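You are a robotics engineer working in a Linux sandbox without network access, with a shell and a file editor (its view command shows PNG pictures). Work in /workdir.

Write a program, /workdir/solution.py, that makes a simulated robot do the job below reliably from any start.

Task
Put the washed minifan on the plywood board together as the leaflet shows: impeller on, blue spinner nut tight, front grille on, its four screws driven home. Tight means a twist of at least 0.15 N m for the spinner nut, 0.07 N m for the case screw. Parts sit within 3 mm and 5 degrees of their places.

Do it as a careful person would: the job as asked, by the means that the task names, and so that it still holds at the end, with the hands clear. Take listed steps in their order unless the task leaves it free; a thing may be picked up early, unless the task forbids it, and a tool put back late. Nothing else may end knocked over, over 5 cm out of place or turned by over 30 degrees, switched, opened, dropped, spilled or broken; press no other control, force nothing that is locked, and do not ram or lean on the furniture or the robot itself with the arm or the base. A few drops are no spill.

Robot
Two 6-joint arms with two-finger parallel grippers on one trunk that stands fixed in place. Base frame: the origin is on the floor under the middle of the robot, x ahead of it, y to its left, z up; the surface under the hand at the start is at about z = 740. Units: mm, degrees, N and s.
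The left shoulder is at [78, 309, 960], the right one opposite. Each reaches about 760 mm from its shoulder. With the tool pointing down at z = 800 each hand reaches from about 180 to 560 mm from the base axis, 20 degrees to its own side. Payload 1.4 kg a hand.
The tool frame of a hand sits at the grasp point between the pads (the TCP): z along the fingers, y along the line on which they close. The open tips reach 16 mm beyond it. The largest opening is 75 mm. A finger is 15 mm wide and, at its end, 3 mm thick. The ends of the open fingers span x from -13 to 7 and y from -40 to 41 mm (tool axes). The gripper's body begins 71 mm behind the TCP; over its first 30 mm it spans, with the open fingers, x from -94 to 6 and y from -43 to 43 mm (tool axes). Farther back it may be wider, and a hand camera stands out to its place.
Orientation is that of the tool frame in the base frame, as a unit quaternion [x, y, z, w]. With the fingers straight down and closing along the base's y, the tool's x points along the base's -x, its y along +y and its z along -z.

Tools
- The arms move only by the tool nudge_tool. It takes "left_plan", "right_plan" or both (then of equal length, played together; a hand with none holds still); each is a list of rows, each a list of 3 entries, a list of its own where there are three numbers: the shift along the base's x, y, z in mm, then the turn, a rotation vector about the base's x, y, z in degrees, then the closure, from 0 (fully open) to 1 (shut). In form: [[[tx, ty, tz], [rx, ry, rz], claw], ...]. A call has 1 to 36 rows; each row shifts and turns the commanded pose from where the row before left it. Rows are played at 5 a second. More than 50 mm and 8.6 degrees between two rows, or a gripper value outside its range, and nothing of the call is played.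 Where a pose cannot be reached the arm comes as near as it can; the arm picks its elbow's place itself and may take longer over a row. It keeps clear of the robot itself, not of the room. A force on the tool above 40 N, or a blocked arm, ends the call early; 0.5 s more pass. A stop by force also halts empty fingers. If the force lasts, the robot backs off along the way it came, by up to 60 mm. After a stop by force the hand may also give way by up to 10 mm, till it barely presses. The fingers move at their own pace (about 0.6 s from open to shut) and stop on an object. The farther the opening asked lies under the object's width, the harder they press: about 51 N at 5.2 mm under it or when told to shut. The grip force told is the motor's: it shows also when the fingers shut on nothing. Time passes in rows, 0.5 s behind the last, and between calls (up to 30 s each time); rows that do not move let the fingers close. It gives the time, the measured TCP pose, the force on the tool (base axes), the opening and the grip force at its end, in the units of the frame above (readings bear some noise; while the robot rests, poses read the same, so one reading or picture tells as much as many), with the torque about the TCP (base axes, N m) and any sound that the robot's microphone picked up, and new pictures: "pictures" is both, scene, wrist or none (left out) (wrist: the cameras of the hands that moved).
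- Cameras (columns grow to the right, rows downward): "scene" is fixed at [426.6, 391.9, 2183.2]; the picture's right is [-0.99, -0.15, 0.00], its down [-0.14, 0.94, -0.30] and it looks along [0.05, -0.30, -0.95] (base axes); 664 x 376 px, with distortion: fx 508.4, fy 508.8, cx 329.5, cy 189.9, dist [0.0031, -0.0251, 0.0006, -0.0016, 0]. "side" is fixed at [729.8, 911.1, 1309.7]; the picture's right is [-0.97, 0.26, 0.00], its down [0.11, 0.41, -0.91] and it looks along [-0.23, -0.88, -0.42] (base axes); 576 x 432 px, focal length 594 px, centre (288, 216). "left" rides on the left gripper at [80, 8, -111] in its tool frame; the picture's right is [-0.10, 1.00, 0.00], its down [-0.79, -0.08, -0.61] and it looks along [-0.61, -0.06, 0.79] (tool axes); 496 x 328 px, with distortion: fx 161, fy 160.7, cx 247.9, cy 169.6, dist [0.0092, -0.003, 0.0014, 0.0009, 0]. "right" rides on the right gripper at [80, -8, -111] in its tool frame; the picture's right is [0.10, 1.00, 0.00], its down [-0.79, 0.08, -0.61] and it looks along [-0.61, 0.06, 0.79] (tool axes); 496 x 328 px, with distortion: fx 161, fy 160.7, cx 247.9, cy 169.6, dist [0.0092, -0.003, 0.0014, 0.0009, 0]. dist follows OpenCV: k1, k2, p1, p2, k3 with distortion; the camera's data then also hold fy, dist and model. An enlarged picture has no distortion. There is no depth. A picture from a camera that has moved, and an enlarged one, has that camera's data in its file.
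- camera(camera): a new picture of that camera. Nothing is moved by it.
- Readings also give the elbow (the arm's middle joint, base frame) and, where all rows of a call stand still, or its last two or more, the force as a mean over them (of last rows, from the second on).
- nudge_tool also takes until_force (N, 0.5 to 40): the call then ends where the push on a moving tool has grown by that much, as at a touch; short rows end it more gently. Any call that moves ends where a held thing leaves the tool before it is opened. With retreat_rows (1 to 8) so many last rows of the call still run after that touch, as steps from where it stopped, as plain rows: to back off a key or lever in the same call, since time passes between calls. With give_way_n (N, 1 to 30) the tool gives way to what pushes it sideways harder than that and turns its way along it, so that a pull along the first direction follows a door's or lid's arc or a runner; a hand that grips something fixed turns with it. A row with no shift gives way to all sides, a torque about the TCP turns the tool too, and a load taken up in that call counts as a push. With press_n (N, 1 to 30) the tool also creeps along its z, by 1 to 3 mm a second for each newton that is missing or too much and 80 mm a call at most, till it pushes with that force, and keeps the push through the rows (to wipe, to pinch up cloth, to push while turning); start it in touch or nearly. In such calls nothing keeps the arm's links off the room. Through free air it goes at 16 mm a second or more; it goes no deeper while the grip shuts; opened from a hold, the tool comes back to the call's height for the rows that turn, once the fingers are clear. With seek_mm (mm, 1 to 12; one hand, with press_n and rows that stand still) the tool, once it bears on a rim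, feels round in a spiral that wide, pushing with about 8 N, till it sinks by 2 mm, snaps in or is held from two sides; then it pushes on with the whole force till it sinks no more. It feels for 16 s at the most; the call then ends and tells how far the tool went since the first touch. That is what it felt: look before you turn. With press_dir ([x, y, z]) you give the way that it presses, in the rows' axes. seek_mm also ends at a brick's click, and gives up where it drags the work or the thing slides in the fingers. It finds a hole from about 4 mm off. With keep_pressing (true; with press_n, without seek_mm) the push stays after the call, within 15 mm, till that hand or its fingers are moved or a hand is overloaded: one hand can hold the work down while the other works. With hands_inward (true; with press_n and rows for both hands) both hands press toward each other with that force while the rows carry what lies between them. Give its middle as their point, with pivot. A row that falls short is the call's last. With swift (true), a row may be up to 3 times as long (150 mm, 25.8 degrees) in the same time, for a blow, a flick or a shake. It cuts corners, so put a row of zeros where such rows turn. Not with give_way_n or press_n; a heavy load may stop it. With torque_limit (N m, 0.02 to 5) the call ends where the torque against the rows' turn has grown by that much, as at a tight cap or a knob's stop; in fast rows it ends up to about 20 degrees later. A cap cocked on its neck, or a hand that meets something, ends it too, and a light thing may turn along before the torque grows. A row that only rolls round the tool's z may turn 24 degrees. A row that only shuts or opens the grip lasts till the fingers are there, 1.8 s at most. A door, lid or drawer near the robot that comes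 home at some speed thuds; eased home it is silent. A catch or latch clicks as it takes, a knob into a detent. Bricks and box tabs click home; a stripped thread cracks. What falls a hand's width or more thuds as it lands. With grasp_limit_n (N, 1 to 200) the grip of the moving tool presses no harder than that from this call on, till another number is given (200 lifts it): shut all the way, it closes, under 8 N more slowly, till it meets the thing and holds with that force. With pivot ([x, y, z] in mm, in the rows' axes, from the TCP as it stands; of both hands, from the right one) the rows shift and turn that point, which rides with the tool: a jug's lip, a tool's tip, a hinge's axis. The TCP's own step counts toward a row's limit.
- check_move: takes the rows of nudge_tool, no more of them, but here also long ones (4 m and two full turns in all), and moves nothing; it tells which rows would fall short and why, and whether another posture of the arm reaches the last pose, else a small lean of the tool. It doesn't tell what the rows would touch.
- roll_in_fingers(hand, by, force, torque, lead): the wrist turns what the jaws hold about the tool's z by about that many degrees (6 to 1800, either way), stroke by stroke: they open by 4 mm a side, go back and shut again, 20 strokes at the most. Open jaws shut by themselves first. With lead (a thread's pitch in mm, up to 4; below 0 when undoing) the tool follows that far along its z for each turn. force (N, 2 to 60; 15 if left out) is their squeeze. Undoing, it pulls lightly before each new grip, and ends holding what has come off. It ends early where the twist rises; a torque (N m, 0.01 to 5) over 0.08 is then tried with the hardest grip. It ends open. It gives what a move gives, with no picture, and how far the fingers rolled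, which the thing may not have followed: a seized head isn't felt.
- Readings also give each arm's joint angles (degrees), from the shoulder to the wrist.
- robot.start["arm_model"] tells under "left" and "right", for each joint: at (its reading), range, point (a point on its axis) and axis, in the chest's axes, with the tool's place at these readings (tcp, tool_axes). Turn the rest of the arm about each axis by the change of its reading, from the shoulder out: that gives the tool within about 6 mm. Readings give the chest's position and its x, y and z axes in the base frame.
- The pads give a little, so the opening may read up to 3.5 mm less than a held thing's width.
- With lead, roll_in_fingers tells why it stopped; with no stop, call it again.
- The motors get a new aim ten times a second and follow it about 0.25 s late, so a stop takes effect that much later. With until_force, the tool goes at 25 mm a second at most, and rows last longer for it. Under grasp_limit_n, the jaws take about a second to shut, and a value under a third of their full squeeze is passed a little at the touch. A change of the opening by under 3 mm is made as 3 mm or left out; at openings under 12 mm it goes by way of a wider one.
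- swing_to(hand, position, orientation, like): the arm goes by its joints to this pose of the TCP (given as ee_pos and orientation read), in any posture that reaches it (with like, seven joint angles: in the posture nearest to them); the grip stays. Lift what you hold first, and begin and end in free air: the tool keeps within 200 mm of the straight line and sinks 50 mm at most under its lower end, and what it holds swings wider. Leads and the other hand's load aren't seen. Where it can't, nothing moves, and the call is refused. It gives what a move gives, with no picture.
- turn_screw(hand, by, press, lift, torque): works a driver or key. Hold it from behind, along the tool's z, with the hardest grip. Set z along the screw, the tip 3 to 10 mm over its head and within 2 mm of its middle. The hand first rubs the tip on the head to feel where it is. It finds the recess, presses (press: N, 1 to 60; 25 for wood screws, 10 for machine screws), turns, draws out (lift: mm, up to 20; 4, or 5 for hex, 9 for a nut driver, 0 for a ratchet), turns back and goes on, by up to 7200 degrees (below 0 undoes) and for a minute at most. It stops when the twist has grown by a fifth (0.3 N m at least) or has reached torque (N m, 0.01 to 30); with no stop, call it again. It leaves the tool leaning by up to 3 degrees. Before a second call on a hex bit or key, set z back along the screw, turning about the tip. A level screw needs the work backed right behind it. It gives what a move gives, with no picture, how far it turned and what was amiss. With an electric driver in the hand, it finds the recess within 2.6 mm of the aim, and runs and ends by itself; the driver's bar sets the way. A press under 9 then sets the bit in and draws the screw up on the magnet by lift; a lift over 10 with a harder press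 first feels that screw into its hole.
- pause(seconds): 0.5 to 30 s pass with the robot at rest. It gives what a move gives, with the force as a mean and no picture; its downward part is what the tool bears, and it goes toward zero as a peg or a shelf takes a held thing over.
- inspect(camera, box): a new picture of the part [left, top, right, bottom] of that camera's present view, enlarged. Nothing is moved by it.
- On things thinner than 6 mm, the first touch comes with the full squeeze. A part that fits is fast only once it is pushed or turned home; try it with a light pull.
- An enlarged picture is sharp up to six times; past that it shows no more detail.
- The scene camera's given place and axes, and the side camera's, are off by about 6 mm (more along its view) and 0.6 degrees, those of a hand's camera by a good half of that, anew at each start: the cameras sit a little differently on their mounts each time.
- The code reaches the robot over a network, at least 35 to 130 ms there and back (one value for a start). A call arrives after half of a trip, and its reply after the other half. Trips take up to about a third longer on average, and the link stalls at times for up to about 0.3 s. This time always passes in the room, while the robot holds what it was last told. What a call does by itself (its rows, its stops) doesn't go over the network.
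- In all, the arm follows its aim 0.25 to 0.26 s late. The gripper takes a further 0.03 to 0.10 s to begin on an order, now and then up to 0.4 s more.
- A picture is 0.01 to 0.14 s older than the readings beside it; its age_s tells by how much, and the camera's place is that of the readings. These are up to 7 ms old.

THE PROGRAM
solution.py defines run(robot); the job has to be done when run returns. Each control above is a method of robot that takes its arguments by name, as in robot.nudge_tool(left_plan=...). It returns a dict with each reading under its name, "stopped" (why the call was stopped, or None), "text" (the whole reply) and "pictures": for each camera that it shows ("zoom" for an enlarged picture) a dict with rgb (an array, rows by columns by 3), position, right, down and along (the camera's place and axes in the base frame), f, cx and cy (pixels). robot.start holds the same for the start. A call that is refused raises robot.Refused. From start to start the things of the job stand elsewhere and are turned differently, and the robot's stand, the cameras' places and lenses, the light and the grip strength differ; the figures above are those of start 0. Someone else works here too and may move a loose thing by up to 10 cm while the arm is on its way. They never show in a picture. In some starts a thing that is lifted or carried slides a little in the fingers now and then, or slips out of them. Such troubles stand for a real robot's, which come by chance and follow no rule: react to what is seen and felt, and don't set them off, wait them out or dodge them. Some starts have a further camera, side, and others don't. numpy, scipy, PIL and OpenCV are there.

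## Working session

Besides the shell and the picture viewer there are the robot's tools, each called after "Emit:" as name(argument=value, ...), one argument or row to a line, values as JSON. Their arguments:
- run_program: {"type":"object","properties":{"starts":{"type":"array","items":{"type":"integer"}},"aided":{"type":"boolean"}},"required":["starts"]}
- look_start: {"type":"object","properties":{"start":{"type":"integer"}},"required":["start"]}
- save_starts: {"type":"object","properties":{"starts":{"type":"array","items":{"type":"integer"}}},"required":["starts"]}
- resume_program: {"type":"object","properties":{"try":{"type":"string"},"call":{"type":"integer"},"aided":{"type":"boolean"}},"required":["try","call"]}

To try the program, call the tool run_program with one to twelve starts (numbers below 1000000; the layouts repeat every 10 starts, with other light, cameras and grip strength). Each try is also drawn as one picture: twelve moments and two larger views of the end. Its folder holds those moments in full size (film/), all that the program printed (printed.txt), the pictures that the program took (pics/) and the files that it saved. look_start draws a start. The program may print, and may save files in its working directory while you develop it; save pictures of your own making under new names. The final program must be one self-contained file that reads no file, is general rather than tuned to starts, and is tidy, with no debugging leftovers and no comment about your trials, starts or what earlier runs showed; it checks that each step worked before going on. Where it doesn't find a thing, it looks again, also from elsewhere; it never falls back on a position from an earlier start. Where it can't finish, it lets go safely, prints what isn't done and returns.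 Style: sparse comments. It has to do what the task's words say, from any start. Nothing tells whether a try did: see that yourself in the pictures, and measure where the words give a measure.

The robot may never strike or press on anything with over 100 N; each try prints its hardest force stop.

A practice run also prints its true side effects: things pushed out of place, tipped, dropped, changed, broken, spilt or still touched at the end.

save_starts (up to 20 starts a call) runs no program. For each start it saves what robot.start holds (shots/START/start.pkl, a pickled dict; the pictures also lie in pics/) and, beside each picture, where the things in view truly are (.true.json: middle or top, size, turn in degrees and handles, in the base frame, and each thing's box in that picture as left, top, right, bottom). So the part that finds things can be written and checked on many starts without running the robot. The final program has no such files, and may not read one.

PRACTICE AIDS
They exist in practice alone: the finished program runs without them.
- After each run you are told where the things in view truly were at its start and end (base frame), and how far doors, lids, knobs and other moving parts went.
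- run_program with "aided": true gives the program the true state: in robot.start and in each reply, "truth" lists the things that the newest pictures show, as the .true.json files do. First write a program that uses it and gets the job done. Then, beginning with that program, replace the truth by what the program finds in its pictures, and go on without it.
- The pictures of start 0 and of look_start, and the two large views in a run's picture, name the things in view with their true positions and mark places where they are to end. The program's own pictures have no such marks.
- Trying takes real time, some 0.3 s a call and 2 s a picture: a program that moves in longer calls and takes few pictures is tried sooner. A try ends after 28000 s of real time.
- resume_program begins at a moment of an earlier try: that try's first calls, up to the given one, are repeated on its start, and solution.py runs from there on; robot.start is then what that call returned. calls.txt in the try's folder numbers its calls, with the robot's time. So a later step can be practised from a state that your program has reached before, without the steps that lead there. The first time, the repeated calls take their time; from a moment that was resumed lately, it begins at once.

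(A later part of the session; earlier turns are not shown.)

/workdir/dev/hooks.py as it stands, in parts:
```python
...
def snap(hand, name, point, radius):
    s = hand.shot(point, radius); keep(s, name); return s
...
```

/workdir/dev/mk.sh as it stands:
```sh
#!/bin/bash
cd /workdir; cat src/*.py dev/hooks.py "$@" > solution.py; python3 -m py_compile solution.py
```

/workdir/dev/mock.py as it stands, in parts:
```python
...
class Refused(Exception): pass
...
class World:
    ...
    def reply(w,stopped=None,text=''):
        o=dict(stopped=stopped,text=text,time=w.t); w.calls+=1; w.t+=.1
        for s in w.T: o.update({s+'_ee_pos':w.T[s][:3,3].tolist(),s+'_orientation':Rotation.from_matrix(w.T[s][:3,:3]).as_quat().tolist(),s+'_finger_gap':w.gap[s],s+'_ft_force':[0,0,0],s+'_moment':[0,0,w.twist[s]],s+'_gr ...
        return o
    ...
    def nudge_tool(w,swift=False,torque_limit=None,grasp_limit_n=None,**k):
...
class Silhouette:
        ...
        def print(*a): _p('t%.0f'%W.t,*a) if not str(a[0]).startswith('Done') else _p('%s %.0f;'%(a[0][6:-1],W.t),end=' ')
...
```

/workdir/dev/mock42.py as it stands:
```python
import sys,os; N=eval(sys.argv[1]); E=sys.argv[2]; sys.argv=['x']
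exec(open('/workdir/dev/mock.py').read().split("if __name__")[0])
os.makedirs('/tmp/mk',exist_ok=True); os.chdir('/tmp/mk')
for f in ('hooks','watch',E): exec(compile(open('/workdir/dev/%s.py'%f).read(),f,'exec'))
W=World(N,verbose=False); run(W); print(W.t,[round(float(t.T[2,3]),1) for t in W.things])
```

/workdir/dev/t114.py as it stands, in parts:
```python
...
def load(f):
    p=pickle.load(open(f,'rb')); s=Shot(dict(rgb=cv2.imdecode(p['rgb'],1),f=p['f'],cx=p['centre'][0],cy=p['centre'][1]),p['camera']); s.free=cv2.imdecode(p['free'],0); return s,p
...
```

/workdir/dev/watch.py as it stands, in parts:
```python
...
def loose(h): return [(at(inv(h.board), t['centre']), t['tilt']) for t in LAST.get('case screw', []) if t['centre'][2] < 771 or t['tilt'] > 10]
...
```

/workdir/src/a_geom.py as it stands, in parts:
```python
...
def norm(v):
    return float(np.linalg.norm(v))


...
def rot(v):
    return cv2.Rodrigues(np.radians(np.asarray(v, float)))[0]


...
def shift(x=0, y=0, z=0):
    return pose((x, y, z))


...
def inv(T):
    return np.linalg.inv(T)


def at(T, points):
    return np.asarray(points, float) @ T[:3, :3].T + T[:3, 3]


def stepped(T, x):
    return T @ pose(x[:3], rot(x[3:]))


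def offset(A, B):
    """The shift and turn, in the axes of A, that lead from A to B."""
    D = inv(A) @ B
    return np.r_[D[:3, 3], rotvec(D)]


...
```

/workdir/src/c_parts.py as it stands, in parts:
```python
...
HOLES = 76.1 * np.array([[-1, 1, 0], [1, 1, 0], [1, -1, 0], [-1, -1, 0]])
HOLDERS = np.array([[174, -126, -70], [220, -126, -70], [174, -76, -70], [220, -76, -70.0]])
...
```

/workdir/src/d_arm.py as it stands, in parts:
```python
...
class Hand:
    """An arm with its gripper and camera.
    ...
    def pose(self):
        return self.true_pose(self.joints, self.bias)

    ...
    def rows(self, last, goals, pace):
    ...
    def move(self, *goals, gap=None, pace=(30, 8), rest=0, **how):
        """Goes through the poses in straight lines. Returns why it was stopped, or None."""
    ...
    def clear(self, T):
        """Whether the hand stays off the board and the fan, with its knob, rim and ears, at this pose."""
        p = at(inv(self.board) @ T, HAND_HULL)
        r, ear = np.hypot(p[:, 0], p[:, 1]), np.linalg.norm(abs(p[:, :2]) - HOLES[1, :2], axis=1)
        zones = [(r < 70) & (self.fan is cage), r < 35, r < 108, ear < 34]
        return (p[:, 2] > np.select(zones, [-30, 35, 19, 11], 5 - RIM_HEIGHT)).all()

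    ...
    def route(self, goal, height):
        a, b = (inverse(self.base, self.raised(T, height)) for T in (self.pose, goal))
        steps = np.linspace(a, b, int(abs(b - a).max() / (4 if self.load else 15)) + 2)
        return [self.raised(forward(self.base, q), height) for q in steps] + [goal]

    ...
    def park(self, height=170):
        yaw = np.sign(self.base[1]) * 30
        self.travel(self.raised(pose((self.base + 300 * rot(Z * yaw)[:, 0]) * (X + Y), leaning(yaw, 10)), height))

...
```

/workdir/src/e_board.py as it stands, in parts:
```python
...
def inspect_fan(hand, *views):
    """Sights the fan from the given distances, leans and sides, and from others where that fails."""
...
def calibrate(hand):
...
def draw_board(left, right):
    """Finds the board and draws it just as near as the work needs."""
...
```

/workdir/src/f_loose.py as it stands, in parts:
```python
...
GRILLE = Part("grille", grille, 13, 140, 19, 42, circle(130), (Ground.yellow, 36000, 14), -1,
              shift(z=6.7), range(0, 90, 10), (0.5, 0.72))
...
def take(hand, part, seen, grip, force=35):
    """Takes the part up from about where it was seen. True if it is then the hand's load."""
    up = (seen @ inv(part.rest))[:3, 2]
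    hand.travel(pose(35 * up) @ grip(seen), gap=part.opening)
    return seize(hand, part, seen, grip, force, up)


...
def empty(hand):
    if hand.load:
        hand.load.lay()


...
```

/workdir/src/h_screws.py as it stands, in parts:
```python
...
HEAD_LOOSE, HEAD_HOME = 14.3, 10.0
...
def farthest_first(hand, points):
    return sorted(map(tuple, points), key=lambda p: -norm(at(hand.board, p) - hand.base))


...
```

```bash
cd /workdir; cat > dev/e44.py <<'EOF'
_run = run
DROPS = {}
_travel = Hand.travel
RNG = [None]
def _dtravel(s, goal, height=80, gap=None):
    rng = RNG[0]
    if s.reply['time'] > LIMIT[0]: LIMIT[0] += 300; raise s.robot.Refused('time')
    if s.load and DROPS.get(s.load.part.name) and sys._getframe(1).f_code.co_name != 'lay':
        DROPS[s.load.part.name] -= 1; part = s.load.part
        s.aim = s.reading; r = [s.pose] + s.route(goal, height)
        r = [stepped(a, offset(a, b) * t) for a, b in zip(r, r[1:]) for t in ((0, .5) if part is GRILLE else (0,))] + [goal]
        where = [at(inv(s.board) @ T @ s.load.held, part.middle) for T in r]
        if part is GRILLE:
            want = rng.uniform(0, 225); k = int(np.argmin([abs(norm(p[:2]) - want) for p in where])); T = r[k] @ pose(R=rot(rng.normal(0, 3, 3))); r = r[:k:2]
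        else:
            k = 0; T = pose(rng.uniform(5, 12) * rot(Z * rng.uniform(0, 360)) @ X) @ r[0]; r = []
        rows, s.aim = s.rows(s.aim, r + [T], (30, 8)); rows = rows[:35]
        rows.append([[0, 0, 0], [0, 0, 0], 1 - (part.width + 12) / 75])
        s.take(s.robot.nudge_tool(**{s.side + '_plan': rows})); s.aim = s.reading; s.move(shift(z=25) @ s.pose, gap=part.width + 12); s.move(gap=0, rest=3)
        snap(s, 'drop_%d' % s.robot.n, None, 0)
        log('>> DROPPED', part.name, where[k], loose(s), [(at(inv(s.board), t['centre']), t['tilt']) for t in LAST.get('front grille', [])])
        return 'left the tool'
    return _travel(s, goal, height, gap)
Hand.travel = _dtravel
_goc = grille_on_cage
def grille_on_cage(h):
    r = list(_goc(h)); log('>> grille_on_cage', [(at(T @ GRILLE.rest, GRILLE.middle), T[:3, 2]) for T in r], [(at(inv(h.board), t['centre']), t['tilt']) for t in LAST.get('front grille', [])]); return r
LIMIT = [620]
def run(robot):
    robot = Spy(robot); rng = RNG[0] = np.random.default_rng(int(abs(sum(robot.start['pictures']['scene']['position'])) * 10))
    left, right = Hand(robot, "left"), Hand(robot, "right")
    def attempt(f, *a):
        try: f(*a); print(f.__name__, 'ok', int(a[0].reply['time'])); return True
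        except Failed as e: print('failed', f.__name__, e); return False
    try:
        draw_board(left, right)
        attempt(put_impeller, right); empty(right); right.park(); calibrate(left)
        DROPS['grille'] = 2
        if attempt(put_grille, left, right):
            inspect_fan(right); hs = iter(farthest_first(right, HOLDERS)); hole = HOLES[rng.choice([0, 1, 3])]
            attempt(put_screw, right, left, hole, hs, 0); empty(right)
            attempt(reset_screw, right, left, hole, hole + HEAD_LOOSE * Z); empty(right)
            DROPS['screw'] = 1
            attempt(put_screw, right, left, HOLES[2], iter([next(hs)] * 2), 0); empty(right)
    except robot.Refused as e: print('refused', e)
    DROPS.clear(); empty(left); left.park(); empty(right); right.park()
EOF
(OMP_NUM_THREADS=1 timeout 400 python3 dev/mock42.py 3 e44 2>&1 | tail -12) & (OMP_NUM_THREADS=1 timeout 400 python3 dev/mock.py "range(0,1)" "slip=.3,catch=.1,blind=.03" 2>&1 | tail -8); wait
```

```text
put_impeller ok 89
   !! released in the air grille [-59.87  16.82  59.37]
failed put_grille the grille was not found
178.19999999999848 [-41.0, -87.0, -80.3, -80.0, -76.9, -76.9, -76.9, -76.9]
== start 0
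board in reach 46; impeller on 162; spinner nut tight 372; grille on 428; t1314 Not done: screws in (1 of the screws could not be stood in the holes).
t1314 Not done: screws driven home.
left hand empty 1314; left hand clear 1316; right hand empty 1316; board back 1339; screwdriver back 1339; right hand clear 1344; 
  sim 1344 s, 1442 calls, 766 pics, cpu 33 board [-1.9  0.5  0.   0.   0.  -0. ] driver [-0.  -1.9 -0.5] [-41.0, -11.0, 0.0, -80.0, -4.2, -4.2, -4.2, -68.5]
```

```bash
cd /workdir; (OMP_NUM_THREADS=1 timeout 400 python3 dev/mock.py "range(0,1)" "slip=.3,catch=.1,blind=.03,verbose=True" 2>&1 | grep -v " fit " | tail -32 | cut -c1-150) > /tmp/a.txt & (OMP_NUM_THREADS=1 timeout 400 python3 dev/mock.py "range(1,3)" "slip=.15,catch=.05,blind=.02" 2>&1 | tail -8) > /tmp/b.txt; wait; cat /tmp/a.txt /tmp/b.txt
```

```text
t259   t259 released spinner nut fan [ 0.   0.  -7.5]
t266   t266 released spinner nut fan [ 0.   0.  -7.7]
t273   t273 released spinner nut fan [ 0.  0. -8.]
t280   t280 released spinner nut fan [ 0.   0.  -8.2]
t287   t287 released spinner nut fan [ 0.   0.  -8.5]
t294   t294 released spinner nut fan [ 0.   0.  -8.7]
t301   t301 released spinner nut fan [ 0.  0. -9.]
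t308   t308 released spinner nut fan [ 0.   0.  -9.2]
t315   t315 released spinner nut fan [ 0.   0.  -9.5]
t322   t322 released spinner nut fan [ 0.   0.  -9.7]
t329   t329 released spinner nut fan [  0.   0. -10.]
t336   t336 released spinner nut fan [  0.    0.  -10.2]
t342   t342 released spinner nut fan [  0.    0.  -10.5]
t349   t349 released spinner nut fan [  0.    0.  -10.7]
t356   t356 released spinner nut fan [  0.   0. -11.]
t368   t368 released spinner nut fan [  0.   0. -11.]
t387   t387 grasped grille [ 5.4  0.  16. ]
t418   t418 released grille fan [0. 0. 0.]
grille on 428; t442   t442 grasped screw [ 4.9  0.4 16.8]
t446   t446 fell screw None [156.  -66.9 -87. ]
t494   t494 grasped screw [ 4.7  0.4 16.8]
t541   t541 released screw hole [-76.1  76.1  -4.2]
t559   t559 grasped screw [ 3.7  0.4 17.1]
t564   t564 fell screw None [ 45.6 -77.6 -68.5]
t613   t613 grasped screw [ 3.5  0.4 17.2]
t635   t635 released screw hole [-76.1 -76.1  -4.2]
t689   t689 grasped screw [ 3.5  0.7 16.7]
t711   t711 released screw hole [76.1 76.1 -4.2]
t1314 Not done: screws in (1 of the screws could not be stood in the holes).
t1314 Not done: screws driven home.
left hand empty 1314; left hand clear 1316; right hand empty 1316; board back 1339; screwdriver back 1339; right hand clear 1344; 
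  sim 1344 s, 1442 calls, 766 pics, cpu 35 board [-1.9  0.5  0.   0.   0.  -0. ] driver [-0.  -1.9 -0.5] [-41.0, -11.0, 0.0, -80.0, -4.2, -4.2, -4.2, 
== start 1
board in reach 40; impeller on 80; spinner nut tight 285; grille on 352; screws in 533; screws driven home 1864; left hand empty 1864; left hand clear 1865; right hand empty 1878; board back 1938; screwdriver back 1944; right hand clear 1948; 
  sim 1948 s, 1385 calls, 313 pics, cpu 35 board [-0.1 -0.   0.   0.   0.   0.1] driver [-0.  -0.1 -0.2] [-41.0, -11.0, 0.0, -80.0, -8.5, -8.5, -8.5, -8.5]
== start 2
board in reach 43; impeller on 122; spinner nut tight 325; grille on 362; screws in 514; screws driven home 1888; left hand empty 1888; left hand clear 1890; right hand empty 1906; board back 1969; screwdriver back 1975; right hand clear 1978; 
  sim 1978 s, 1398 calls, 315 pics, cpu 35 board [-0.   0.1  0.   0.   0.  -0.1] driver [ 0.  -0.   0.3] [-41.0, -11.0, 0.0, -80.0, -8.5, -8.5, -8.5, -8.5]
```

```bash
cd /workdir; dev/mk.sh dev/watch.py dev/e44.py
```

```text
(no output)
```

Emit:
run_program(
  starts=[121,122,123,124,125,126,127,128,129,130],
  aided=true,
)

```text
start 121: the program ran to its end; ended at 445 s after 420 calls; force stops 0; side effects: none; picture: runs/052_start121/film.png
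truly, at the start (base frame, mm): fan impeller middle [491.0, -222.0, 769.0], turned -138.0 degrees; front grille middle [784.0, 140.0, 773.0], turned -138.0 degrees; spinner nut middle [580.0, 155.0, 763.0], turned 47.0 degrees; case screw middle [417.0, -87.0, 773.0], turned -138.0 degrees; case screw middle [384.0, -49.0, 773.0], turned -138.0 degrees; case screw middle [384.0, -117.0, 773.0], turned -138.0 degrees; case screw middle [350.0, -79.0, 773.0], turned -138.0 degrees; cross screwdriver middle [355.0, -243.0, 769.0], turned -48.0 degrees; motor cage middle [603.0, -33.0, 797.0], turned -138.0 degrees; perfume box middle [146.0, -462.0, 758.0], turned -141.0 degrees; fan board middle [598.0, -26.0, 780.0], turned -138.0 degrees; hair oil box middle [203.0, -526.0, 757.0], turned -136.0 degrees
truly, at the end (base frame, mm): fan impeller middle [499.0, -66.0, 815.0], turned -109.0 degrees; front grille middle [500.0, -65.0, 854.0], turned -134.0 degrees; spinner nut middle [470.0, 114.0, 763.0], turned 52.0 degrees; case screw middle [502.0, -173.0, 846.0], turned 134.0 degrees; case screw middle [284.0, -66.0, 757.0], turned -157.0 degrees; case screw middle [294.0, -175.0, 773.0], turned -133.0 degrees; case screw middle [258.0, -140.0, 773.0], turned -133.0 degrees; hair oil box middle [203.0, -526.0, 757.0], turned -136.0 degrees; cross screwdriver middle [278.0, -304.0, 769.0], turned -43.0 degrees; serum box middle [260.0, -589.0, 755.0], turned -135.0 degrees; perfume box middle [146.0, -462.0, 758.0], turned -141.0 degrees; mascara box middle [316.0, -653.0, 751.0], turned -133.0 degrees; night cream box middle [113.0, -605.0, 760.0], turned -131.0 degrees; powder box middle [170.0, -669.0, 751.0], turned -144.0 degrees; lipstick box middle [227.0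, -732.0, 752.0], turned -142.0 degrees
put_impeller ok 98
put_grille ok 236
put_screw ok 275
reset_screw ok 321
failed put_screw a fallen screw could not be picked up

start 122: the program ran to its end; ended at 535 s after 438 calls; force stops 0; side effects: none; picture: runs/052_start122/film.png
truly, at the start (base frame, mm): fan impeller middle [661.0, -109.0, 769.0], turned -76.0 degrees; front grille middle [480.0, 321.0, 773.0], turned -76.0 degrees; spinner nut middle [377.0, 149.0, 763.0], turned -9.0 degrees; motor cage middle [547.0, 80.0, 797.0], turned -76.0 degrees; fan board middle [539.0, 78.0, 780.0], turned -76.0 degrees
truly, at the end (base frame, mm): fan impeller middle [475.0, -9.0, 815.0], turned -55.0 degrees; front grille middle [475.0, -8.0, 854.0], turned -81.0 degrees; spinner nut middle [321.0, 78.0, 763.0], turned -15.0 degrees; case screw middle [388.0, 55.0, 846.0], turned 11.0 degrees; case screw middle [378.0, -201.0, 773.0], turned -85.0 degrees; case screw middle [411.0, -95.0, 846.0], turned 107.0 degrees; case screw middle [384.0, -246.0, 773.0], turned -83.0 degrees; cross screwdriver middle [526.0, -329.0, 769.0], turned 10.0 degrees
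put_impeller ok 112
put_grille ok 243
put_screw ok 281
reset_screw ok 323
put_screw ok 524

start 123: the program ran to its end; ended at 648 s after 562 calls; force stops 0; side effects: none; picture: runs/052_start123/film.png
truly, at the start (base frame, mm): fan impeller middle [656.0, -106.0, 769.0], turned -95.0 degrees; front grille middle [625.0, 359.0, 773.0], turned -95.0 degrees; spinner nut middle [477.0, 247.0, 763.0], turned -95.0 degrees; perfume box middle [566.0, -517.0, 758.0], turned -98.0 degrees; soap box middle [555.0, -636.0, 754.0], turned -91.0 degrees; cross screwdriver middle [570.0, -214.0, 769.0], turned -5.0 degrees
truly, at the end (base frame, mm): fan impeller middle [482.0, -26.0, 815.0], turned -66.0 degrees; front grille middle [483.0, -26.0, 854.0], turned -95.0 degrees; spinner nut middle [362.0, 114.0, 763.0], turned -95.0 degrees; case screw middle [343.0, -189.0, 773.0], turned -95.0 degrees; case screw middle [444.0, -286.0, 757.0], turned -158.0 degrees; case screw middle [339.0, -234.0, 773.0], turned -95.0 degrees; cross screwdriver middle [456.0, -352.0, 769.0], turned -4.0 degrees; perfume box middle [566.0, -517.0, 758.0], turned -98.0 degrees; soap box middle [555.0, -636.0, 754.0], turned -91.0 degrees; hair oil box middle [651.0, -525.0, 757.0], turned -93.0 degrees
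put_impeller ok 105
put_grille ok 260
put_screw ok 298
reset_screw ok 335
refused time

start 124: the program ran to its end; ended at 580 s after 585 calls; force stops 0; side effects: none; picture: runs/052_start124/film.png
truly, at the start (base frame, mm): fan impeller middle [525.0, -180.0, 769.0], turned -135.0 degrees; front grille middle [796.0, 199.0, 773.0], turned -135.0 degrees; spinner nut middle [618.0, 223.0, 763.0], turned -77.0 degrees; case screw middle [443.0, -50.0, 773.0], turned -135.0 degrees; case screw middle [407.0, -14.0, 773.0], turned -135.0 degrees; case screw middle [411.0, -82.0, 773.0], turned -135.0 degrees; case screw middle [376.0, -46.0, 773.0], turned -135.0 degrees; cross screwdriver middle [390.0, -209.0, 769.0], turned -45.0 degrees; perfume box middle [195.0, -441.0, 758.0], turned -138.0 degrees; motor cage middle [626.0, 16.0, 797.0], turned -135.0 degrees; fan board middle [620.0, 22.0, 780.0], turned -135.0 degrees; hair oil box middle [255.0, -501.0, 757.0], turned -133.0 degrees
truly, at the end (base frame, mm): fan impeller middle [489.0, -32.0, 815.0], turned -106.0 degrees; front grille middle [490.0, -33.0, 854.0], turned -129.0 degrees; spinner nut middle [474.0, 170.0, 763.0], turned -72.0 degrees; case screw middle [588.0, -389.0, 743.0], turned -142.0 degrees; case screw middle [280.0, -88.0, 773.0], turned -127.0 degrees; case screw middle [291.0, -155.0, 773.0], turned -129.0 degrees; case screw middle [252.0, -123.0, 773.0], turned -129.0 degrees; hair oil box middle [255.0, -501.0, 757.0], turned -133.0 degrees; serum box middle [316.0, -560.0, 755.0], turned -132.0 degrees; perfume box middle [195.0, -441.0, 758.0], turned -138.0 degrees; cross screwdriver middle [283.0, -285.0, 769.0], turned -39.0 degrees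; mascara box middle [376.0, -620.0, 751.0], turned -130.0 degrees; night cream box middle [171.0, -586.0, 760.0], turned -128.0 degrees; powder box middle [231.0, -646.0, 751.0], turned -141.0 degrees; soap box middle [111.0, -526.0, 754.0], turned -131.0 degrees; lipstick box middle [291.0, -706.0, 752.0], turned -139.0 degrees
put_impeller ok 102
put_grille ok 226
put_screw ok 275
reset_screw ok 289
failed put_screw a fallen screw could not be picked up

start 125: the program ran to its end; ended at 236 s after 169 calls; force stops 0; side effects: none; picture: runs/052_start125/film.png
truly, at the start (base frame, mm): fan impeller middle [497.0, -250.0, 769.0], turned -139.0 degrees; front grille middle [771.0, 85.0, 773.0], turned -140.0 degrees; spinner nut middle [611.0, 130.0, 763.0], turned -139.0 degrees; case screw middle [392.0, -76.0, 773.0], turned -139.0 degrees; case screw middle [391.0, -143.0, 773.0], turned -139.0 degrees; case screw middle [358.0, -105.0, 773.0], turned -139.0 degrees; cross screwdriver middle [361.0, -268.0, 769.0], turned -49.0 degrees; motor cage middle [612.0, -62.0, 797.0], turned -139.0 degrees; perfume box middle [149.0, -485.0, 758.0], turned -142.0 degrees; fan board middle [607.0, -56.0, 780.0], turned -139.0 degrees; hair oil box middle [204.0, -549.0, 757.0], turned -137.0 degrees
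truly, at the end (base frame, mm): fan impeller middle [513.0, -87.0, 815.0], turned -112.0 degrees; front grille middle [641.0, 46.0, 811.0], turned -134.0 degrees; spinner nut middle [509.0, 99.0, 763.0], turned -135.0 degrees; case screw middle [301.0, -122.0, 773.0], turned -135.0 degrees; case screw middle [304.0, -189.0, 773.0], turned -135.0 degrees; case screw middle [269.0, -154.0, 773.0], turned -135.0 degrees; cross screwdriver middle [283.0, -317.0, 769.0], turned -45.0 degrees; hair oil box middle [204.0, -549.0, 757.0], turned -137.0 degrees; perfume box middle [149.0, -485.0, 758.0], turned -142.0 degrees; serum box middle [260.0, -613.0, 755.0], turned -136.0 degrees; mascara box middle [316.0, -678.0, 751.0], turned -134.0 degrees; night cream box middle [114.0, -628.0, 760.0], turned -132.0 degrees; powder box middle [169.0, -692.0, 751.0], turned -145.0 degrees; lipstick box middle [225.0, -756.0, 752.0], turned -143.0 degrees
put_impeller ok 133
failed put_grille the grille lies out of reach

start 126: the program ran to its end; ended at 545 s after 486 calls; force stops 0; side effects: none; picture: runs/052_start126/film.png
truly, at the start (base frame, mm): fan impeller middle [627.0, -197.0, 769.0], turned -105.0 degrees; front grille middle [671.0, 267.0, 773.0], turned -105.0 degrees; spinner nut middle [507.0, 181.0, 763.0], turned -105.0 degrees; perfume box middle [472.0, -587.0, 758.0], turned -108.0 degrees; soap box middle [442.0, -703.0, 754.0], turned -101.0 degrees; cross screwdriver middle [525.0, -289.0, 769.0], turned -15.0 degrees; hair oil box middle [554.0, -609.0, 757.0], turned -103.0 degrees; night cream box middle [524.0, -725.0, 760.0], turned -98.0 degrees
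truly, at the end (base frame, mm): fan impeller middle [486.0, -46.0, 815.0], turned -86.0 degrees; front grille middle [486.0, -45.0, 854.0], turned -108.0 degrees; spinner nut middle [399.0, 117.0, 763.0], turned -108.0 degrees; case screw middle [582.0, 3.0, 846.0], turned -114.0 degrees; case screw middle [347.0, -225.0, 780.0], turned -108.0 degrees; cross screwdriver middle [390.0, -355.0, 769.0], turned -17.0 degrees; perfume box middle [472.0, -587.0, 758.0], turned -108.0 degrees; soap box middle [442.0, -703.0, 754.0], turned -101.0 degrees; hair oil box middle [554.0, -609.0, 757.0], turned -103.0 degrees; night cream box middle [524.0, -725.0, 760.0], turned -98.0 degrees; serum box middle [637.0, -631.0, 755.0], turned -102.0 degrees
put_impeller ok 119
put_grille ok 254
put_screw ok 306
reset_screw ok 346
failed put_screw a fallen screw could not be picked up

start 127: the program ran to its end; ended at 550 s after 488 calls; force stops 0; side effects: none; picture: runs/052_start127/film.png
truly, at the start (base frame, mm): fan impeller middle [614.0, -230.0, 769.0], turned -101.0 degrees; front grille middle [630.0, 236.0, 773.0], turned -101.0 degrees; spinner nut middle [465.0, 151.0, 763.0], turned -26.0 degrees; case screw middle [474.0, -167.0, 773.0], turned -101.0 degrees; case screw middle [425.0, -157.0, 773.0], turned -101.0 degrees; case screw middle [465.0, -211.0, 773.0], turned -101.0 degrees; case screw middle [416.0, -201.0, 773.0], turned -101.0 degrees; perfume box middle [484.0, -629.0, 758.0], turned -104.0 degrees; cross screwdriver middle [518.0, -328.0, 769.0], turned -11.0 degrees; soap box middle [461.0, -747.0, 754.0], turned -97.0 degrees; hair oil box middle [567.0, -646.0, 757.0], turned -99.0 degrees
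truly, at the end (base frame, mm): fan impeller middle [497.0, -70.0, 815.0], turned -73.0 degrees; front grille middle [497.0, -70.0, 854.0], turned -103.0 degrees; spinner nut middle [390.0, 95.0, 763.0], turned -28.0 degrees; case screw middle [555.0, -161.0, 846.0], turned -58.0 degrees; case screw middle [337.0, -214.0, 773.0], turned -103.0 degrees; case screw middle [377.0, -262.0, 780.0], turned -103.0 degrees; case screw middle [327.0, -258.0, 773.0], turned -108.0 degrees; cross screwdriver middle [427.0, -388.0, 769.0], turned -12.0 degrees; perfume box middle [484.0, -629.0, 758.0], turned -104.0 degrees; hair oil box middle [567.0, -646.0, 757.0], turned -99.0 degrees; soap box middle [461.0, -747.0, 754.0], turned -97.0 degrees
put_impeller ok 113
put_grille ok 265
put_screw ok 310
reset_screw ok 356
failed put_screw a fallen screw could not be picked up

start 128: the program ran to its end; ended at 519 s after 480 calls; force stops 0; side effects: none; picture: runs/052_start128/film.png
truly, at the start (base frame, mm): fan impeller middle [494.0, -202.0, 769.0], turned -137.0 degrees; front grille middle [806.0, 162.0, 773.0], turned -61.0 degrees; spinner nut middle [596.0, 181.0, 763.0], turned -137.0 degrees; case screw middle [418.0, -68.0, 773.0], turned -137.0 degrees; case screw middle [384.0, -32.0, 773.0], turned -137.0 degrees; case screw middle [385.0, -99.0, 773.0], turned -137.0 degrees; case screw middle [351.0, -62.0, 773.0], turned -137.0 degrees; cross screwdriver middle [359.0, -225.0, 769.0], turned -47.0 degrees; motor cage middle [603.0, -11.0, 797.0], turned -137.0 degrees; fan board middle [598.0, -4.0, 780.0], turned -137.0 degrees
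truly, at the end (base frame, mm): fan impeller middle [499.0, -50.0, 815.0], turned -109.0 degrees; front grille middle [499.0, -50.0, 854.0], turned -42.0 degrees; spinner nut middle [485.0, 135.0, 763.0], turned -133.0 degrees; case screw middle [493.0, 58.0, 846.0], turned -165.0 degrees; case screw middle [258.0, -129.0, 773.0], turned -132.0 degrees; hair oil box middle [212.0, -511.0, 757.0], turned -135.0 degrees; serum box middle [270.0, -573.0, 755.0], turned -134.0 degrees; cross screwdriver middle [280.0, -292.0, 769.0], turned -42.0 degrees; mascara box middle [328.0, -636.0, 751.0], turned -132.0 degrees; powder box middle [182.0, -655.0, 751.0], turned -143.0 degrees; lipstick box middle [240.0, -717.0, 752.0], turned -141.0 degrees
put_impeller ok 105
put_grille ok 248
put_screw ok 298
reset_screw ok 346
failed put_screw a fallen screw could not be picked up

start 129: the program ran to its end; ended at 525 s after 441 calls; force stops 0; side effects: none; picture: runs/052_start129/film.png
truly, at the start (base frame, mm): fan impeller middle [668.0, -205.0, 769.0], turned -99.0 degrees; front grille middle [664.0, 261.0, 773.0], turned -99.0 degrees; spinner nut middle [510.0, 159.0, 763.0], turned -99.0 degrees; case screw middle [525.0, -147.0, 773.0], turned -99.0 degrees; case screw middle [475.0, -139.0, 773.0], turned -99.0 degrees; case screw middle [518.0, -192.0, 773.0], turned -99.0 degrees; case screw middle [468.0, -184.0, 773.0], turned -99.0 degrees; perfume box middle [554.0, -609.0, 758.0], turned -102.0 degrees; cross screwdriver middle [576.0, -307.0, 769.0], turned -9.0 degrees
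truly, at the end (base frame, mm): fan impeller middle [512.0, -80.0, 815.0], turned -70.0 degrees; front grille middle [512.0, -80.0, 854.0], turned -101.0 degrees; spinner nut middle [404.0, 71.0, 763.0], turned -102.0 degrees; case screw middle [453.0, 10.0, 846.0], turned -18.0 degrees; case screw middle [355.0, -227.0, 773.0], turned -101.0 degrees; case screw middle [423.0, -139.0, 846.0], turned -110.0 degrees; case screw middle [346.0, -271.0, 773.0], turned -101.0 degrees; cross screwdriver middle [449.0, -399.0, 769.0], turned -10.0 degrees; perfume box middle [554.0, -609.0, 758.0], turned -102.0 degrees; soap box middle [535.0, -728.0, 754.0], turned -95.0 degrees; hair oil box middle [638.0, -622.0, 757.0], turned -97.0 degrees
put_impeller ok 129
put_grille ok 266
put_screw ok 302
reset_screw ok 336
put_screw ok 514

start 130: the program ran to its end; ended at 217 s after 142 calls; force stops 0; side effects: none; picture: runs/052_start130/film.png
truly, at the start (base frame, mm): fan impeller middle [490.0, -245.0, 769.0], turned -139.0 degrees; front grille middle [790.0, 112.0, 773.0], turned -139.0 degrees; spinner nut middle [606.0, 134.0, 763.0], turned -139.0 degrees; case screw middle [386.0, -70.0, 773.0], turned -139.0 degrees; cross screwdriver middle [353.0, -263.0, 769.0], turned -49.0 degrees; motor cage middle [606.0, -58.0, 797.0], turned -139.0 degrees; fan board middle [600.0, -51.0, 780.0], turned -139.0 degrees; perfume box middle [140.0, -479.0, 758.0], turned -142.0 degrees
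truly, at the end (base frame, mm): fan impeller middle [508.0, -79.0, 815.0], turned -117.0 degrees; front grille middle [630.0, -14.0, 819.0], turned -152.0 degrees; spinner nut middle [504.0, 107.0, 763.0], turned -136.0 degrees; cross screwdriver middle [276.0, -306.0, 769.0], turned -45.0 degrees; hair oil box middle [196.0, -543.0, 757.0], turned -137.0 degrees; serum box middle [251.0, -608.0, 755.0], turned -136.0 degrees; perfume box middle [140.0, -479.0, 758.0], turned -142.0 degrees; mascara box middle [307.0, -672.0, 751.0], turned -134.0 degrees; night cream box middle [105.0, -621.0, 760.0], turned -132.0 degrees; powder box middle [160.0, -686.0, 751.0], turned -145.0 degrees; lipstick box middle [215.0, -750.0, 752.0], turned -143.0 degrees
put_impeller ok 145
failed put_grille the grille lies out of reach
```

```bash
cd /workdir; cat src/*.py > solution.py; for n in 121 122 123 124 125 126 127 128 129 130; do echo "== $n"; grep -E ">> (DROPPED|grille_on_cage|search t[0-9]+ grille|seize t[0-9]+ grille|search FAILED)" runs/052_start$n/log.txt | sed -e 's/array//g' -e 's/  */ /g' | cut -c1-170 | tail -n +3; done
```

```text
== 121
>> seize t143 grille True 40.8 [16.82 -0.01 30.84]
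>> DROPPED grille [-136.74 10.71 55.7 ] [] [(([-139.09, 4.86, -18.39]), 33)]
>> grille_on_cage [(([-139.81, 9.42, -20.24]), ([-0.53, -0.01, 0.85]))] [(([-139.09, 4.86, -18.39]), 33)]
>> search t166 grille [603.45 25.67 822.66] on board [-138.39 8.93 -17.72] 46.51181397498032 [('front gri', [([601.0, 29.0, 822.0], -132.0, 33)])]
>> seize t180 grille True 41.0 [17.8 -0.6 30.42]
>> DROPPED grille [-45.06 12.65 53.27] [] [(([-45.57, 7.33, 14.27]), 3)]
>> grille_on_cage [(([-42.88, 8.22, 14.62]), ([-0.05, 0.01, 1. ]))] [(([-45.57, 7.33, 14.27]), 3)]
>> search t199 grille [540.55 -41.99 857.31] on board [-45.9 10.54 16.59] 43.93603668854108 [('front gri', [([538.0, -40.0, 855.0], -134.0, 3)])]
>> seize t215 grille True 40.8 [14.33 0.01 31.07]
>> DROPPED screw [ 172.25 -127.79 -43.9 ] [(([ 151.69, -157.62, -84.17]), 80)] [(([ 2.55, -1.52, 13.08]), 0)]
== 122
>> seize t153 grille True 40.9 [ 8.59 -0.02 34.23]
>> DROPPED grille [-199.22 21.13 62.57] [] [(([-196.75, 23.07, -67.8 ]), 0)]
>> grille_on_cage [(([-196.26, 22.62, -67.6 ]), ([-0. , 0.01, 1. ]))] [(([-196.75, 23.07, -67.8 ]), 0)]
>> search t171 grille [468.86 189.01 774.6 ] on board [-197.76 23.07 -66.2 ] -13.806599558625624 [('front gri', [([469.0, 188.0, 773.0], -83.0, 0)])]
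>> seize t186 grille True 41.0 [ 8.36 -0.07 33.48]
>> DROPPED grille [-199.16 23.04 -44.26] [] [(([-196.9 , 22.08, -67.8 ]), 0)]
>> grille_on_cage [(([-195.38, 21.04, -67.62]), ([-0. , 0.01, 1. ]))] [(([-196.9 , 22.08, -67.8 ]), 0)]
>> search t202 grille [468.19 188.88 774.7 ] on board [-197.73 22.39 -66.1 ] 5.189273759291645 [('front gri', [([468.0, 188.0, 773.0], -80.0, 0)])]
>> seize t217 grille True 41.0 [ 9.1 -0.05 34.18]
>> DROPPED screw [220.21 -77.84 -45.7 ] [(([204.04, -42.96, -83.16]), 80)] [(([ 1.93, -0.35, 13.07]), 0)]
== 123
>> seize t145 grille False 66.0 None
>> grille_on_cage [] [(([-258.04, 0.14, -67.8 ]), 0)]
>> search t151 grille [508.85 232.74 774.24] on board [-261.75 -0.37 -66.56] -4.797050086087608 [('front gri', [([509.0, 229.0, 773.0], -95.0, 0)])]
>> seize t166 grille True 40.9 [11.1 0.08 32.77]
>> DROPPED grille [-132.1 21.27 59.44] [] [(([-142.84, 24.75, -19.7 ]), 33)]
>> grille_on_cage [(([-140.81, 26.86, -21.37]), ([-0.54, 0.02, 0.84]))] [(([-142.84, 24.75, -19.7 ]), 33)]
>> search t188 grille [525.26 116.82 822.43] on board [-147.85 26.55 -18.26] 83.24326029880697 [('front gri', [([523.0, 112.0, 821.0], -97.0, 33)])]
>> seize t203 grille True 41.2 [12.17 -0.66 33.64]
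>> DROPPED grille [-152.43 25.62 -1.44] [] [(([-157.68, 22.37, -22.71]), 30)]
>> grille_on_cage [(([-155.75, 23.48, -24.61]), ([-0.5 , -0. , 0.86]))] [(([-157.68, 22.37, -22.71]), 30)]
>> search t224 grille [521.47 125.81 818.76] on board [-156.45 21.95 -21.95] 84.18792675589165 [('front gri', [([522.0, 127.0, 818.0], -95.0, 30)])]
>> seize t238 grille True 40.9 [12.27 -0.49 33.72]
>> DROPPED screw [220.5 -76.67 -43.46] [(([ 206.39, -102.94, -77.47]), 180)] [(([ 2.13, 2.07, 13.07]), 0)]
== 124
>> seize t142 grille True 41.0 [15.88 0.02 31.77]
>> DROPPED grille [-209.29 -0.44 56.35] [] [(([-202.69, -0.82, -67.31]), 0)]
>> grille_on_cage [(([-203.78, 3.21, -68.31]), ([-0.01, 0.01, 1. ]))] [(([-202.69, -0.82, -67.31]), 0)]
>> search t158 grille [624.3 122.1 772.76] on board [-204.1 2.3 -67.55] -64.54589925508272 [('front gri', [([621.0, 123.0, 773.0], -134.0, 0)])]
>> seize t172 grille True 41.0 [13.08 0.02 31.8 ]
>> DROPPED grille [-201.44 -10.59 56.03] [] [(([-200.17, -11.71, -67.33]), 0)]
>> grille_on_cage [(([-201.92, -8.13, -68.7 ]), ([-0. , 0.01, 1. ]))] [(([-200.17, -11.71, -67.33]), 0)]
>> search t188 grille [614.12 127.68 772.84] on board [-201.91 -9.1 -67.48] -69.05155378176958 [('front gri', [([611.0, 128.0, 773.0], -136.0, 0)])]
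>> seize t202 grille True 41.0 [12.64 -0.03 32.5 ]
>> DROPPED screw [ 177.22 -130.42 -41.02] [(([219.26, 303.05, -97.46]), 80)] [(([ 4.62, 2.67, 13.71]), 0)]
== 125
>> seize t174 grille True 41.1 [20.6 0.04 27.74]
>> DROPPED grille [-204.3 -0.49 55.68] [] [(([-205.91, -4.46, -67.59]), 0)]
>> grille_on_cage [(([-205.81, 0.45, -67.49]), ([-0.01, 0.01, 1. ]))] [(([-205.91, -4.46, -67.59]), 0)]
>> search t191 grille [661.97 54.75 774.1 ] on board [-205.06 -0.75 -66.49] -118.23179163092666 [('front gri', [([660.0, 58.0, 773.0], -133.0, 0)])]
>> seize t206 grille True 41.1 [18.15 -0.09 28.17]
>> DROPPED grille [-167.22 2.84 56.05] [] [(([-183.85, -9.15, -29.64]), 25)]
>> grille_on_cage [(([-186.34, -3.42, -30.57]), ([-0.42, -0.02, 0.91]))] [(([-183.85, -9.15, -29.64]), 25)]
>> search t228 grille [644.92 45.9 812.74] on board [-186.59 -6.34 -27.89] 45.376259885592894 [('front gri', [([641.0, 46.0, 811.0], -134.0, 25)])]
== 126
>> seize t161 grille True 41.1 [12.57 0.07 32.2 ]
>> DROPPED grille [-224.5 6.11 56.52] [] [(([-221.16, 4.45, -67.27]), 0)]
>> grille_on_cage [(([-218.92, 7.42, -66.51]), ([-0.01, 0.01, 1. ]))] [(([-221.16, 4.45, -67.27]), 0)]
>> search t179 grille [564.28 160.02 774.32] on board [-221.87 6.62 -65.94] -11.392763198495475 [('front gri', [([562.0, 160.0, 773.0], -114.0, 0)])]
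>> seize t195 grille True 40.7 [12.01 -0. 32.57]
>> DROPPED grille [-27.67 6.27 56.01] [] [(([-30.44, 9.79, 15.12]), 2)]
>> grille_on_cage [(([-25.94, 13.83, 15.46]), ([-0.03, 0.01, 1. ]))] [(([-30.44, 9.79, 15.12]), 2)]
>> search t214 grille [513.4 -26.23 858.63] on board [-28.71 14.96 17.75] 47.753060676496816 [('front gri', [([509.0, -23.0, 856.0], -110.0, 2)])]
>> seize t229 grille True 40.7 [12.85 -0.01 32.73]
>> DROPPED screw [222.34 -76.1 -42.19] [] [(([ 2.9 , -2.15, 13.05]), 0)]
== 127
>> seize t157 grille True 41.0 [14.39 0.22 33.06]
>> DROPPED grille [-118.68 20.04 58.86] [] [(([-135.23, 17.87, -18.42]), 34)]
>> grille_on_cage [(([-134.32, 19.54, -19.14]), ([-0.56, 0.01, 0.83]))] [(([-135.23, 17.87, -18.42]), 34)]
>> search t181 grille [553.07 52.31 823. ] on board [-134.06 20.27 -17.41] 75.25068777293916 [('front gri', [([551.0, 54.0, 822.0], -103.0, 34)])]
>> seize t197 grille True 40.7 [13.64 -0.63 32.35]
>> DROPPED grille [-99.85 27.9 46.44] [] [(([-130.07, 26.33, -20.4 ]), 32)]
>> grille_on_cage [(([-129.18, 29.22, -22.56]), ([-0.51, 0.13, 0.85]))] [(([-130.07, 26.33, -20.4 ]), 32)]
>> search t219 grille [560.58 44.23 821.09] on board [-127.99 29.48 -19.3 ] 62.70586969440191 [('front gri', [([558.0, 47.0, 820.0], -116.0, 32)])]
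>> seize t238 grille True 41.0 [15.53 -0.51 33.67]
>> DROPPED screw [219.62 -75.04 -43.13] [] [(([-0.34, -3.33, 13.02]), 0)]
== 128
>> seize t151 grille True 41.0 [18.85 0.02 28.92]
>> DROPPED grille [-196.38 27.08 54.48] [] [(([-198.42, 28.86, -40.13]), 17)]
>> grille_on_cage [(([-201.35, 31.98, -44.51]), ([-0.29, 0.04, 0.96]))] [(([-198.42, 28.86, -40.13]), 17)]
>> search t173 grille [661.03 76.95 800.91] on board [-201.83 31.19 -39.2 ] 38.72270941643359 [('front gri', [([657.0, 76.0, 800.0], -52.0, 17)])]
>> seize t192 grille True 40.9 [19.03 -0.03 27.2 ]
>> DROPPED grille [-182.91 24.19 25.81] [] [(([-180.82, 28.79, -67.19]), 0)]
>> grille_on_cage [(([-179.55, 28.33, -63.19]), ([-0.08, 0.02, 1. ]))] [(([-180.82, 28.79, -67.19]), 0)]
>> search t208 grille [647.75 61.27 773.76] on board [-181.39 31.99 -66.42] -58.80329352262241 [('front gri', [([645.0, 63.0, 773.0], -44.0, 0)])]
>> seize t222 grille True 41.0 [17.54 -0.09 29.71]
>> DROPPED screw [ 176.79 -127.68 -41.23] [(([ 162.64, -109.5 , -84.26]), 80)] [(([ 7.02, -2.52, 12.97]), 0)]
== 129
>> seize t170 grille True 41.2 [14.85 0.14 30.71]
>> DROPPED grille [-156.29 18.81 58.49] [] [(([-259.84, -6.04, -67.32]), 0)]
>> grille_on_cage [] [(([-259.84, -6.04, -67.32]), 0)]
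>> search t184 grille [562.24 170.35 772.48] on board [-258.5 -4.47 -67.84] -0.09282815348262798 [('front gri', [([561.0, 172.0, 773.0], -101.0, 0)])]
>> seize t199 grille True 40.9 [16.23 0.04 30.95]
>> DROPPED grille [-54.94 13.9 57.52] [] [(([-55.56, 10.96, 13.17]), 7)]
>> grille_on_cage [(([-30.59, 87.73, 30.07]), ([-0.2 , 0.31, 0.93]))] [(([-55.56, 10.96, 13.17]), 7)]
>> grille_on_cage [(([-48.08, 13.06, 11.57]), ([-0.11, 0.04, 0.99]))] [(([-55.56, 10.96, 13.17]), 7)]
>> search t228 grille [535.54 -34.12 855.64] on board [-52.84 13.12 14.81] 57.17549828281372 [('front gri', [([534.0, -31.0, 854.0], -97.0, 7)])]
>> seize t244 grille True 40.9 [16.63 0.02 32.22]
>> DROPPED screw [221.18 -77.17 -44.41] [(([202.81, -68.64, -83.77]), 80)] [(([ 1.98, 0.81, 12.9 ]), 0)]
== 130
>> seize t186 grille True 41.0 [19.59 0.06 26.89]
>> DROPPED grille [-59.72 13.07 56.4 ] [] [(([-129.86, 34.11, -21.58]), 31)]
>> grille_on_cage [(([-131.14, 43.7 , -24.38]), ([-0.48, 0.14, 0.87]))] [(([-129.86, 34.11, -21.58]), 31)]
>> search t208 grille [635.92 -15.48 820.71] on board [-133.06 39.3 -19.85] 27.70713420469018 [('front gri', [([630.0, -14.0, 819.0], -152.0, 31)])]
```

```bash
cd /workdir; for n in 121 128 123; do echo "== $n"; awk '/DROPPED screw/{f=1} f' runs/052_start$n/log.txt | grep -E ">> (DROPPED|seize|steel_round|stray_grips|move_screw|take_fallen|lay)|thud|left the tool|force on|blocked" | sed -e 's/array//g' -e 's/  */ /g' -e 's/err.*gap/gap/' | cut -c1-170 | head -24; done
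```

```text
== 121
>> DROPPED screw [ 172.25 -127.79 -43.9 ] [(([ 151.69, -157.62, -84.17]), 80)] [(([ 2.55, -1.52, 13.08]), 0)]
>> lay t347 screw
>> seize t381 screw False 22.1 None
>> steel_round t384 190 -70 [] TRUE [(([ 152.07, -157.46, -84.06]), 80)]
>> steel_round t393 60 -170 [] TRUE [(([ 152.34, -157.13, -84.13]), 80)]
>> steel_round t399 190 80 [] TRUE [(([ 152.59, -156.53, -84.38]), 80)]
>> steel_round t407 320 -170 [] TRUE [(([ 152.68, -156.55, -84.34]), 80)]
>> steel_round t416 -160 -110 [([ -99.98, -150.29, -83.13])] TRUE [(([ 152.7 , -156.54, -84.36]), 80)]
>> steel_round t435 -160 80 [] TRUE [(([ 152.38, -155.95, -84.74]), 80)]
== 128
>> DROPPED screw [ 176.79 -127.68 -41.23] [(([ 162.64, -109.5 , -84.26]), 80)] [(([ 7.02, -2.52, 12.97]), 0)]
>> lay t373 screw
>> seize t409 screw False 21.7 None
>> steel_round t412 190 -70 [([ 159.03, -107.6 , -83.21])] TRUE [(([ 162.68, -108.54, -84.4 ]), 80)]
>> stray_grips 0 28 [(0, 32, 20), (-15, 15, 23), (0, 15, 20), (15, 15, 23)]
>> seize t434 screw False 22.4 None
>> move_screw t437 False TRUE [(([ 162.49, -108.08, -84.48]), 80)]
>> take_fallen t437 False False [ 157.84 -109.12 -83.22] 0.1
>> steel_round t440 60 -170 [([ 157.06, -109.02, -83.22])] TRUE [(([ 162.17, -107.67, -84.6 ]), 80)]
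>> stray_grips 1 28 [(-15, 15, 23), (0, 32, 20), (-30, 15, 26), (-45, 15, 29)]
>> seize t461 screw False 22.2 None
>> move_screw t464 False TRUE [(([ 161.89, -107.88, -84.58]), 80)]
>> take_fallen t464 False False [ 158.07 -107.69 -83.2 ] 0.1
>> steel_round t467 190 80 [] TRUE [(([ 161.96, -107.75, -84.54]), 80)]
>> steel_round t474 320 -170 [] TRUE [(([ 162.24, -107.73, -84.55]), 80)]
>> steel_round t485 -160 -110 [([-145.86, -144.45, -83.22])] TRUE [(([ 159.85, -107.16, -84.45]), 80)]
>> steel_round t508 -160 80 [] TRUE [(([ 161.21, -106.75, -84.72]), 80)]
== 123
>> DROPPED screw [220.5 -76.67 -43.46] [(([ 206.39, -102.94, -77.47]), 180)] [(([ 2.13, 2.07, 13.07]), 0)]
>> lay t359 screw
>> seize t394 screw False 22.1 None
>> steel_round t396 190 -70 [([ 206.57, -103.11, -78.01])] TRUE [(([ 207.24, -101.93, -77.06]), 180)]
>> stray_grips 0 65 [(-75, 15, 20), (-90, 15, 20), (-60, 0, 20), (-90, 0, 20)]
>> seize t425 screw True 7.6 [-0.5 -0.08 -0.67]
>> lay t440 screw
>> move_screw t440 True TRUE [(([269.15, -15.93, -81.89]), 80)]
>> take_fallen t440 True False [ 206.45 -102.46 -78. ] -1.0
>> steel_round t444 190 -70 [([268.01, -16.4 , -83.2 ])] TRUE [(([269.09, -15.79, -81.84]), 80)]
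>> seize t470 screw True 7.6 [12.98 -2.07 22.92]
>> take_fallen t470 True True [268.44 -15.6 -83.18] 0.1
>> lay t644 screw
```

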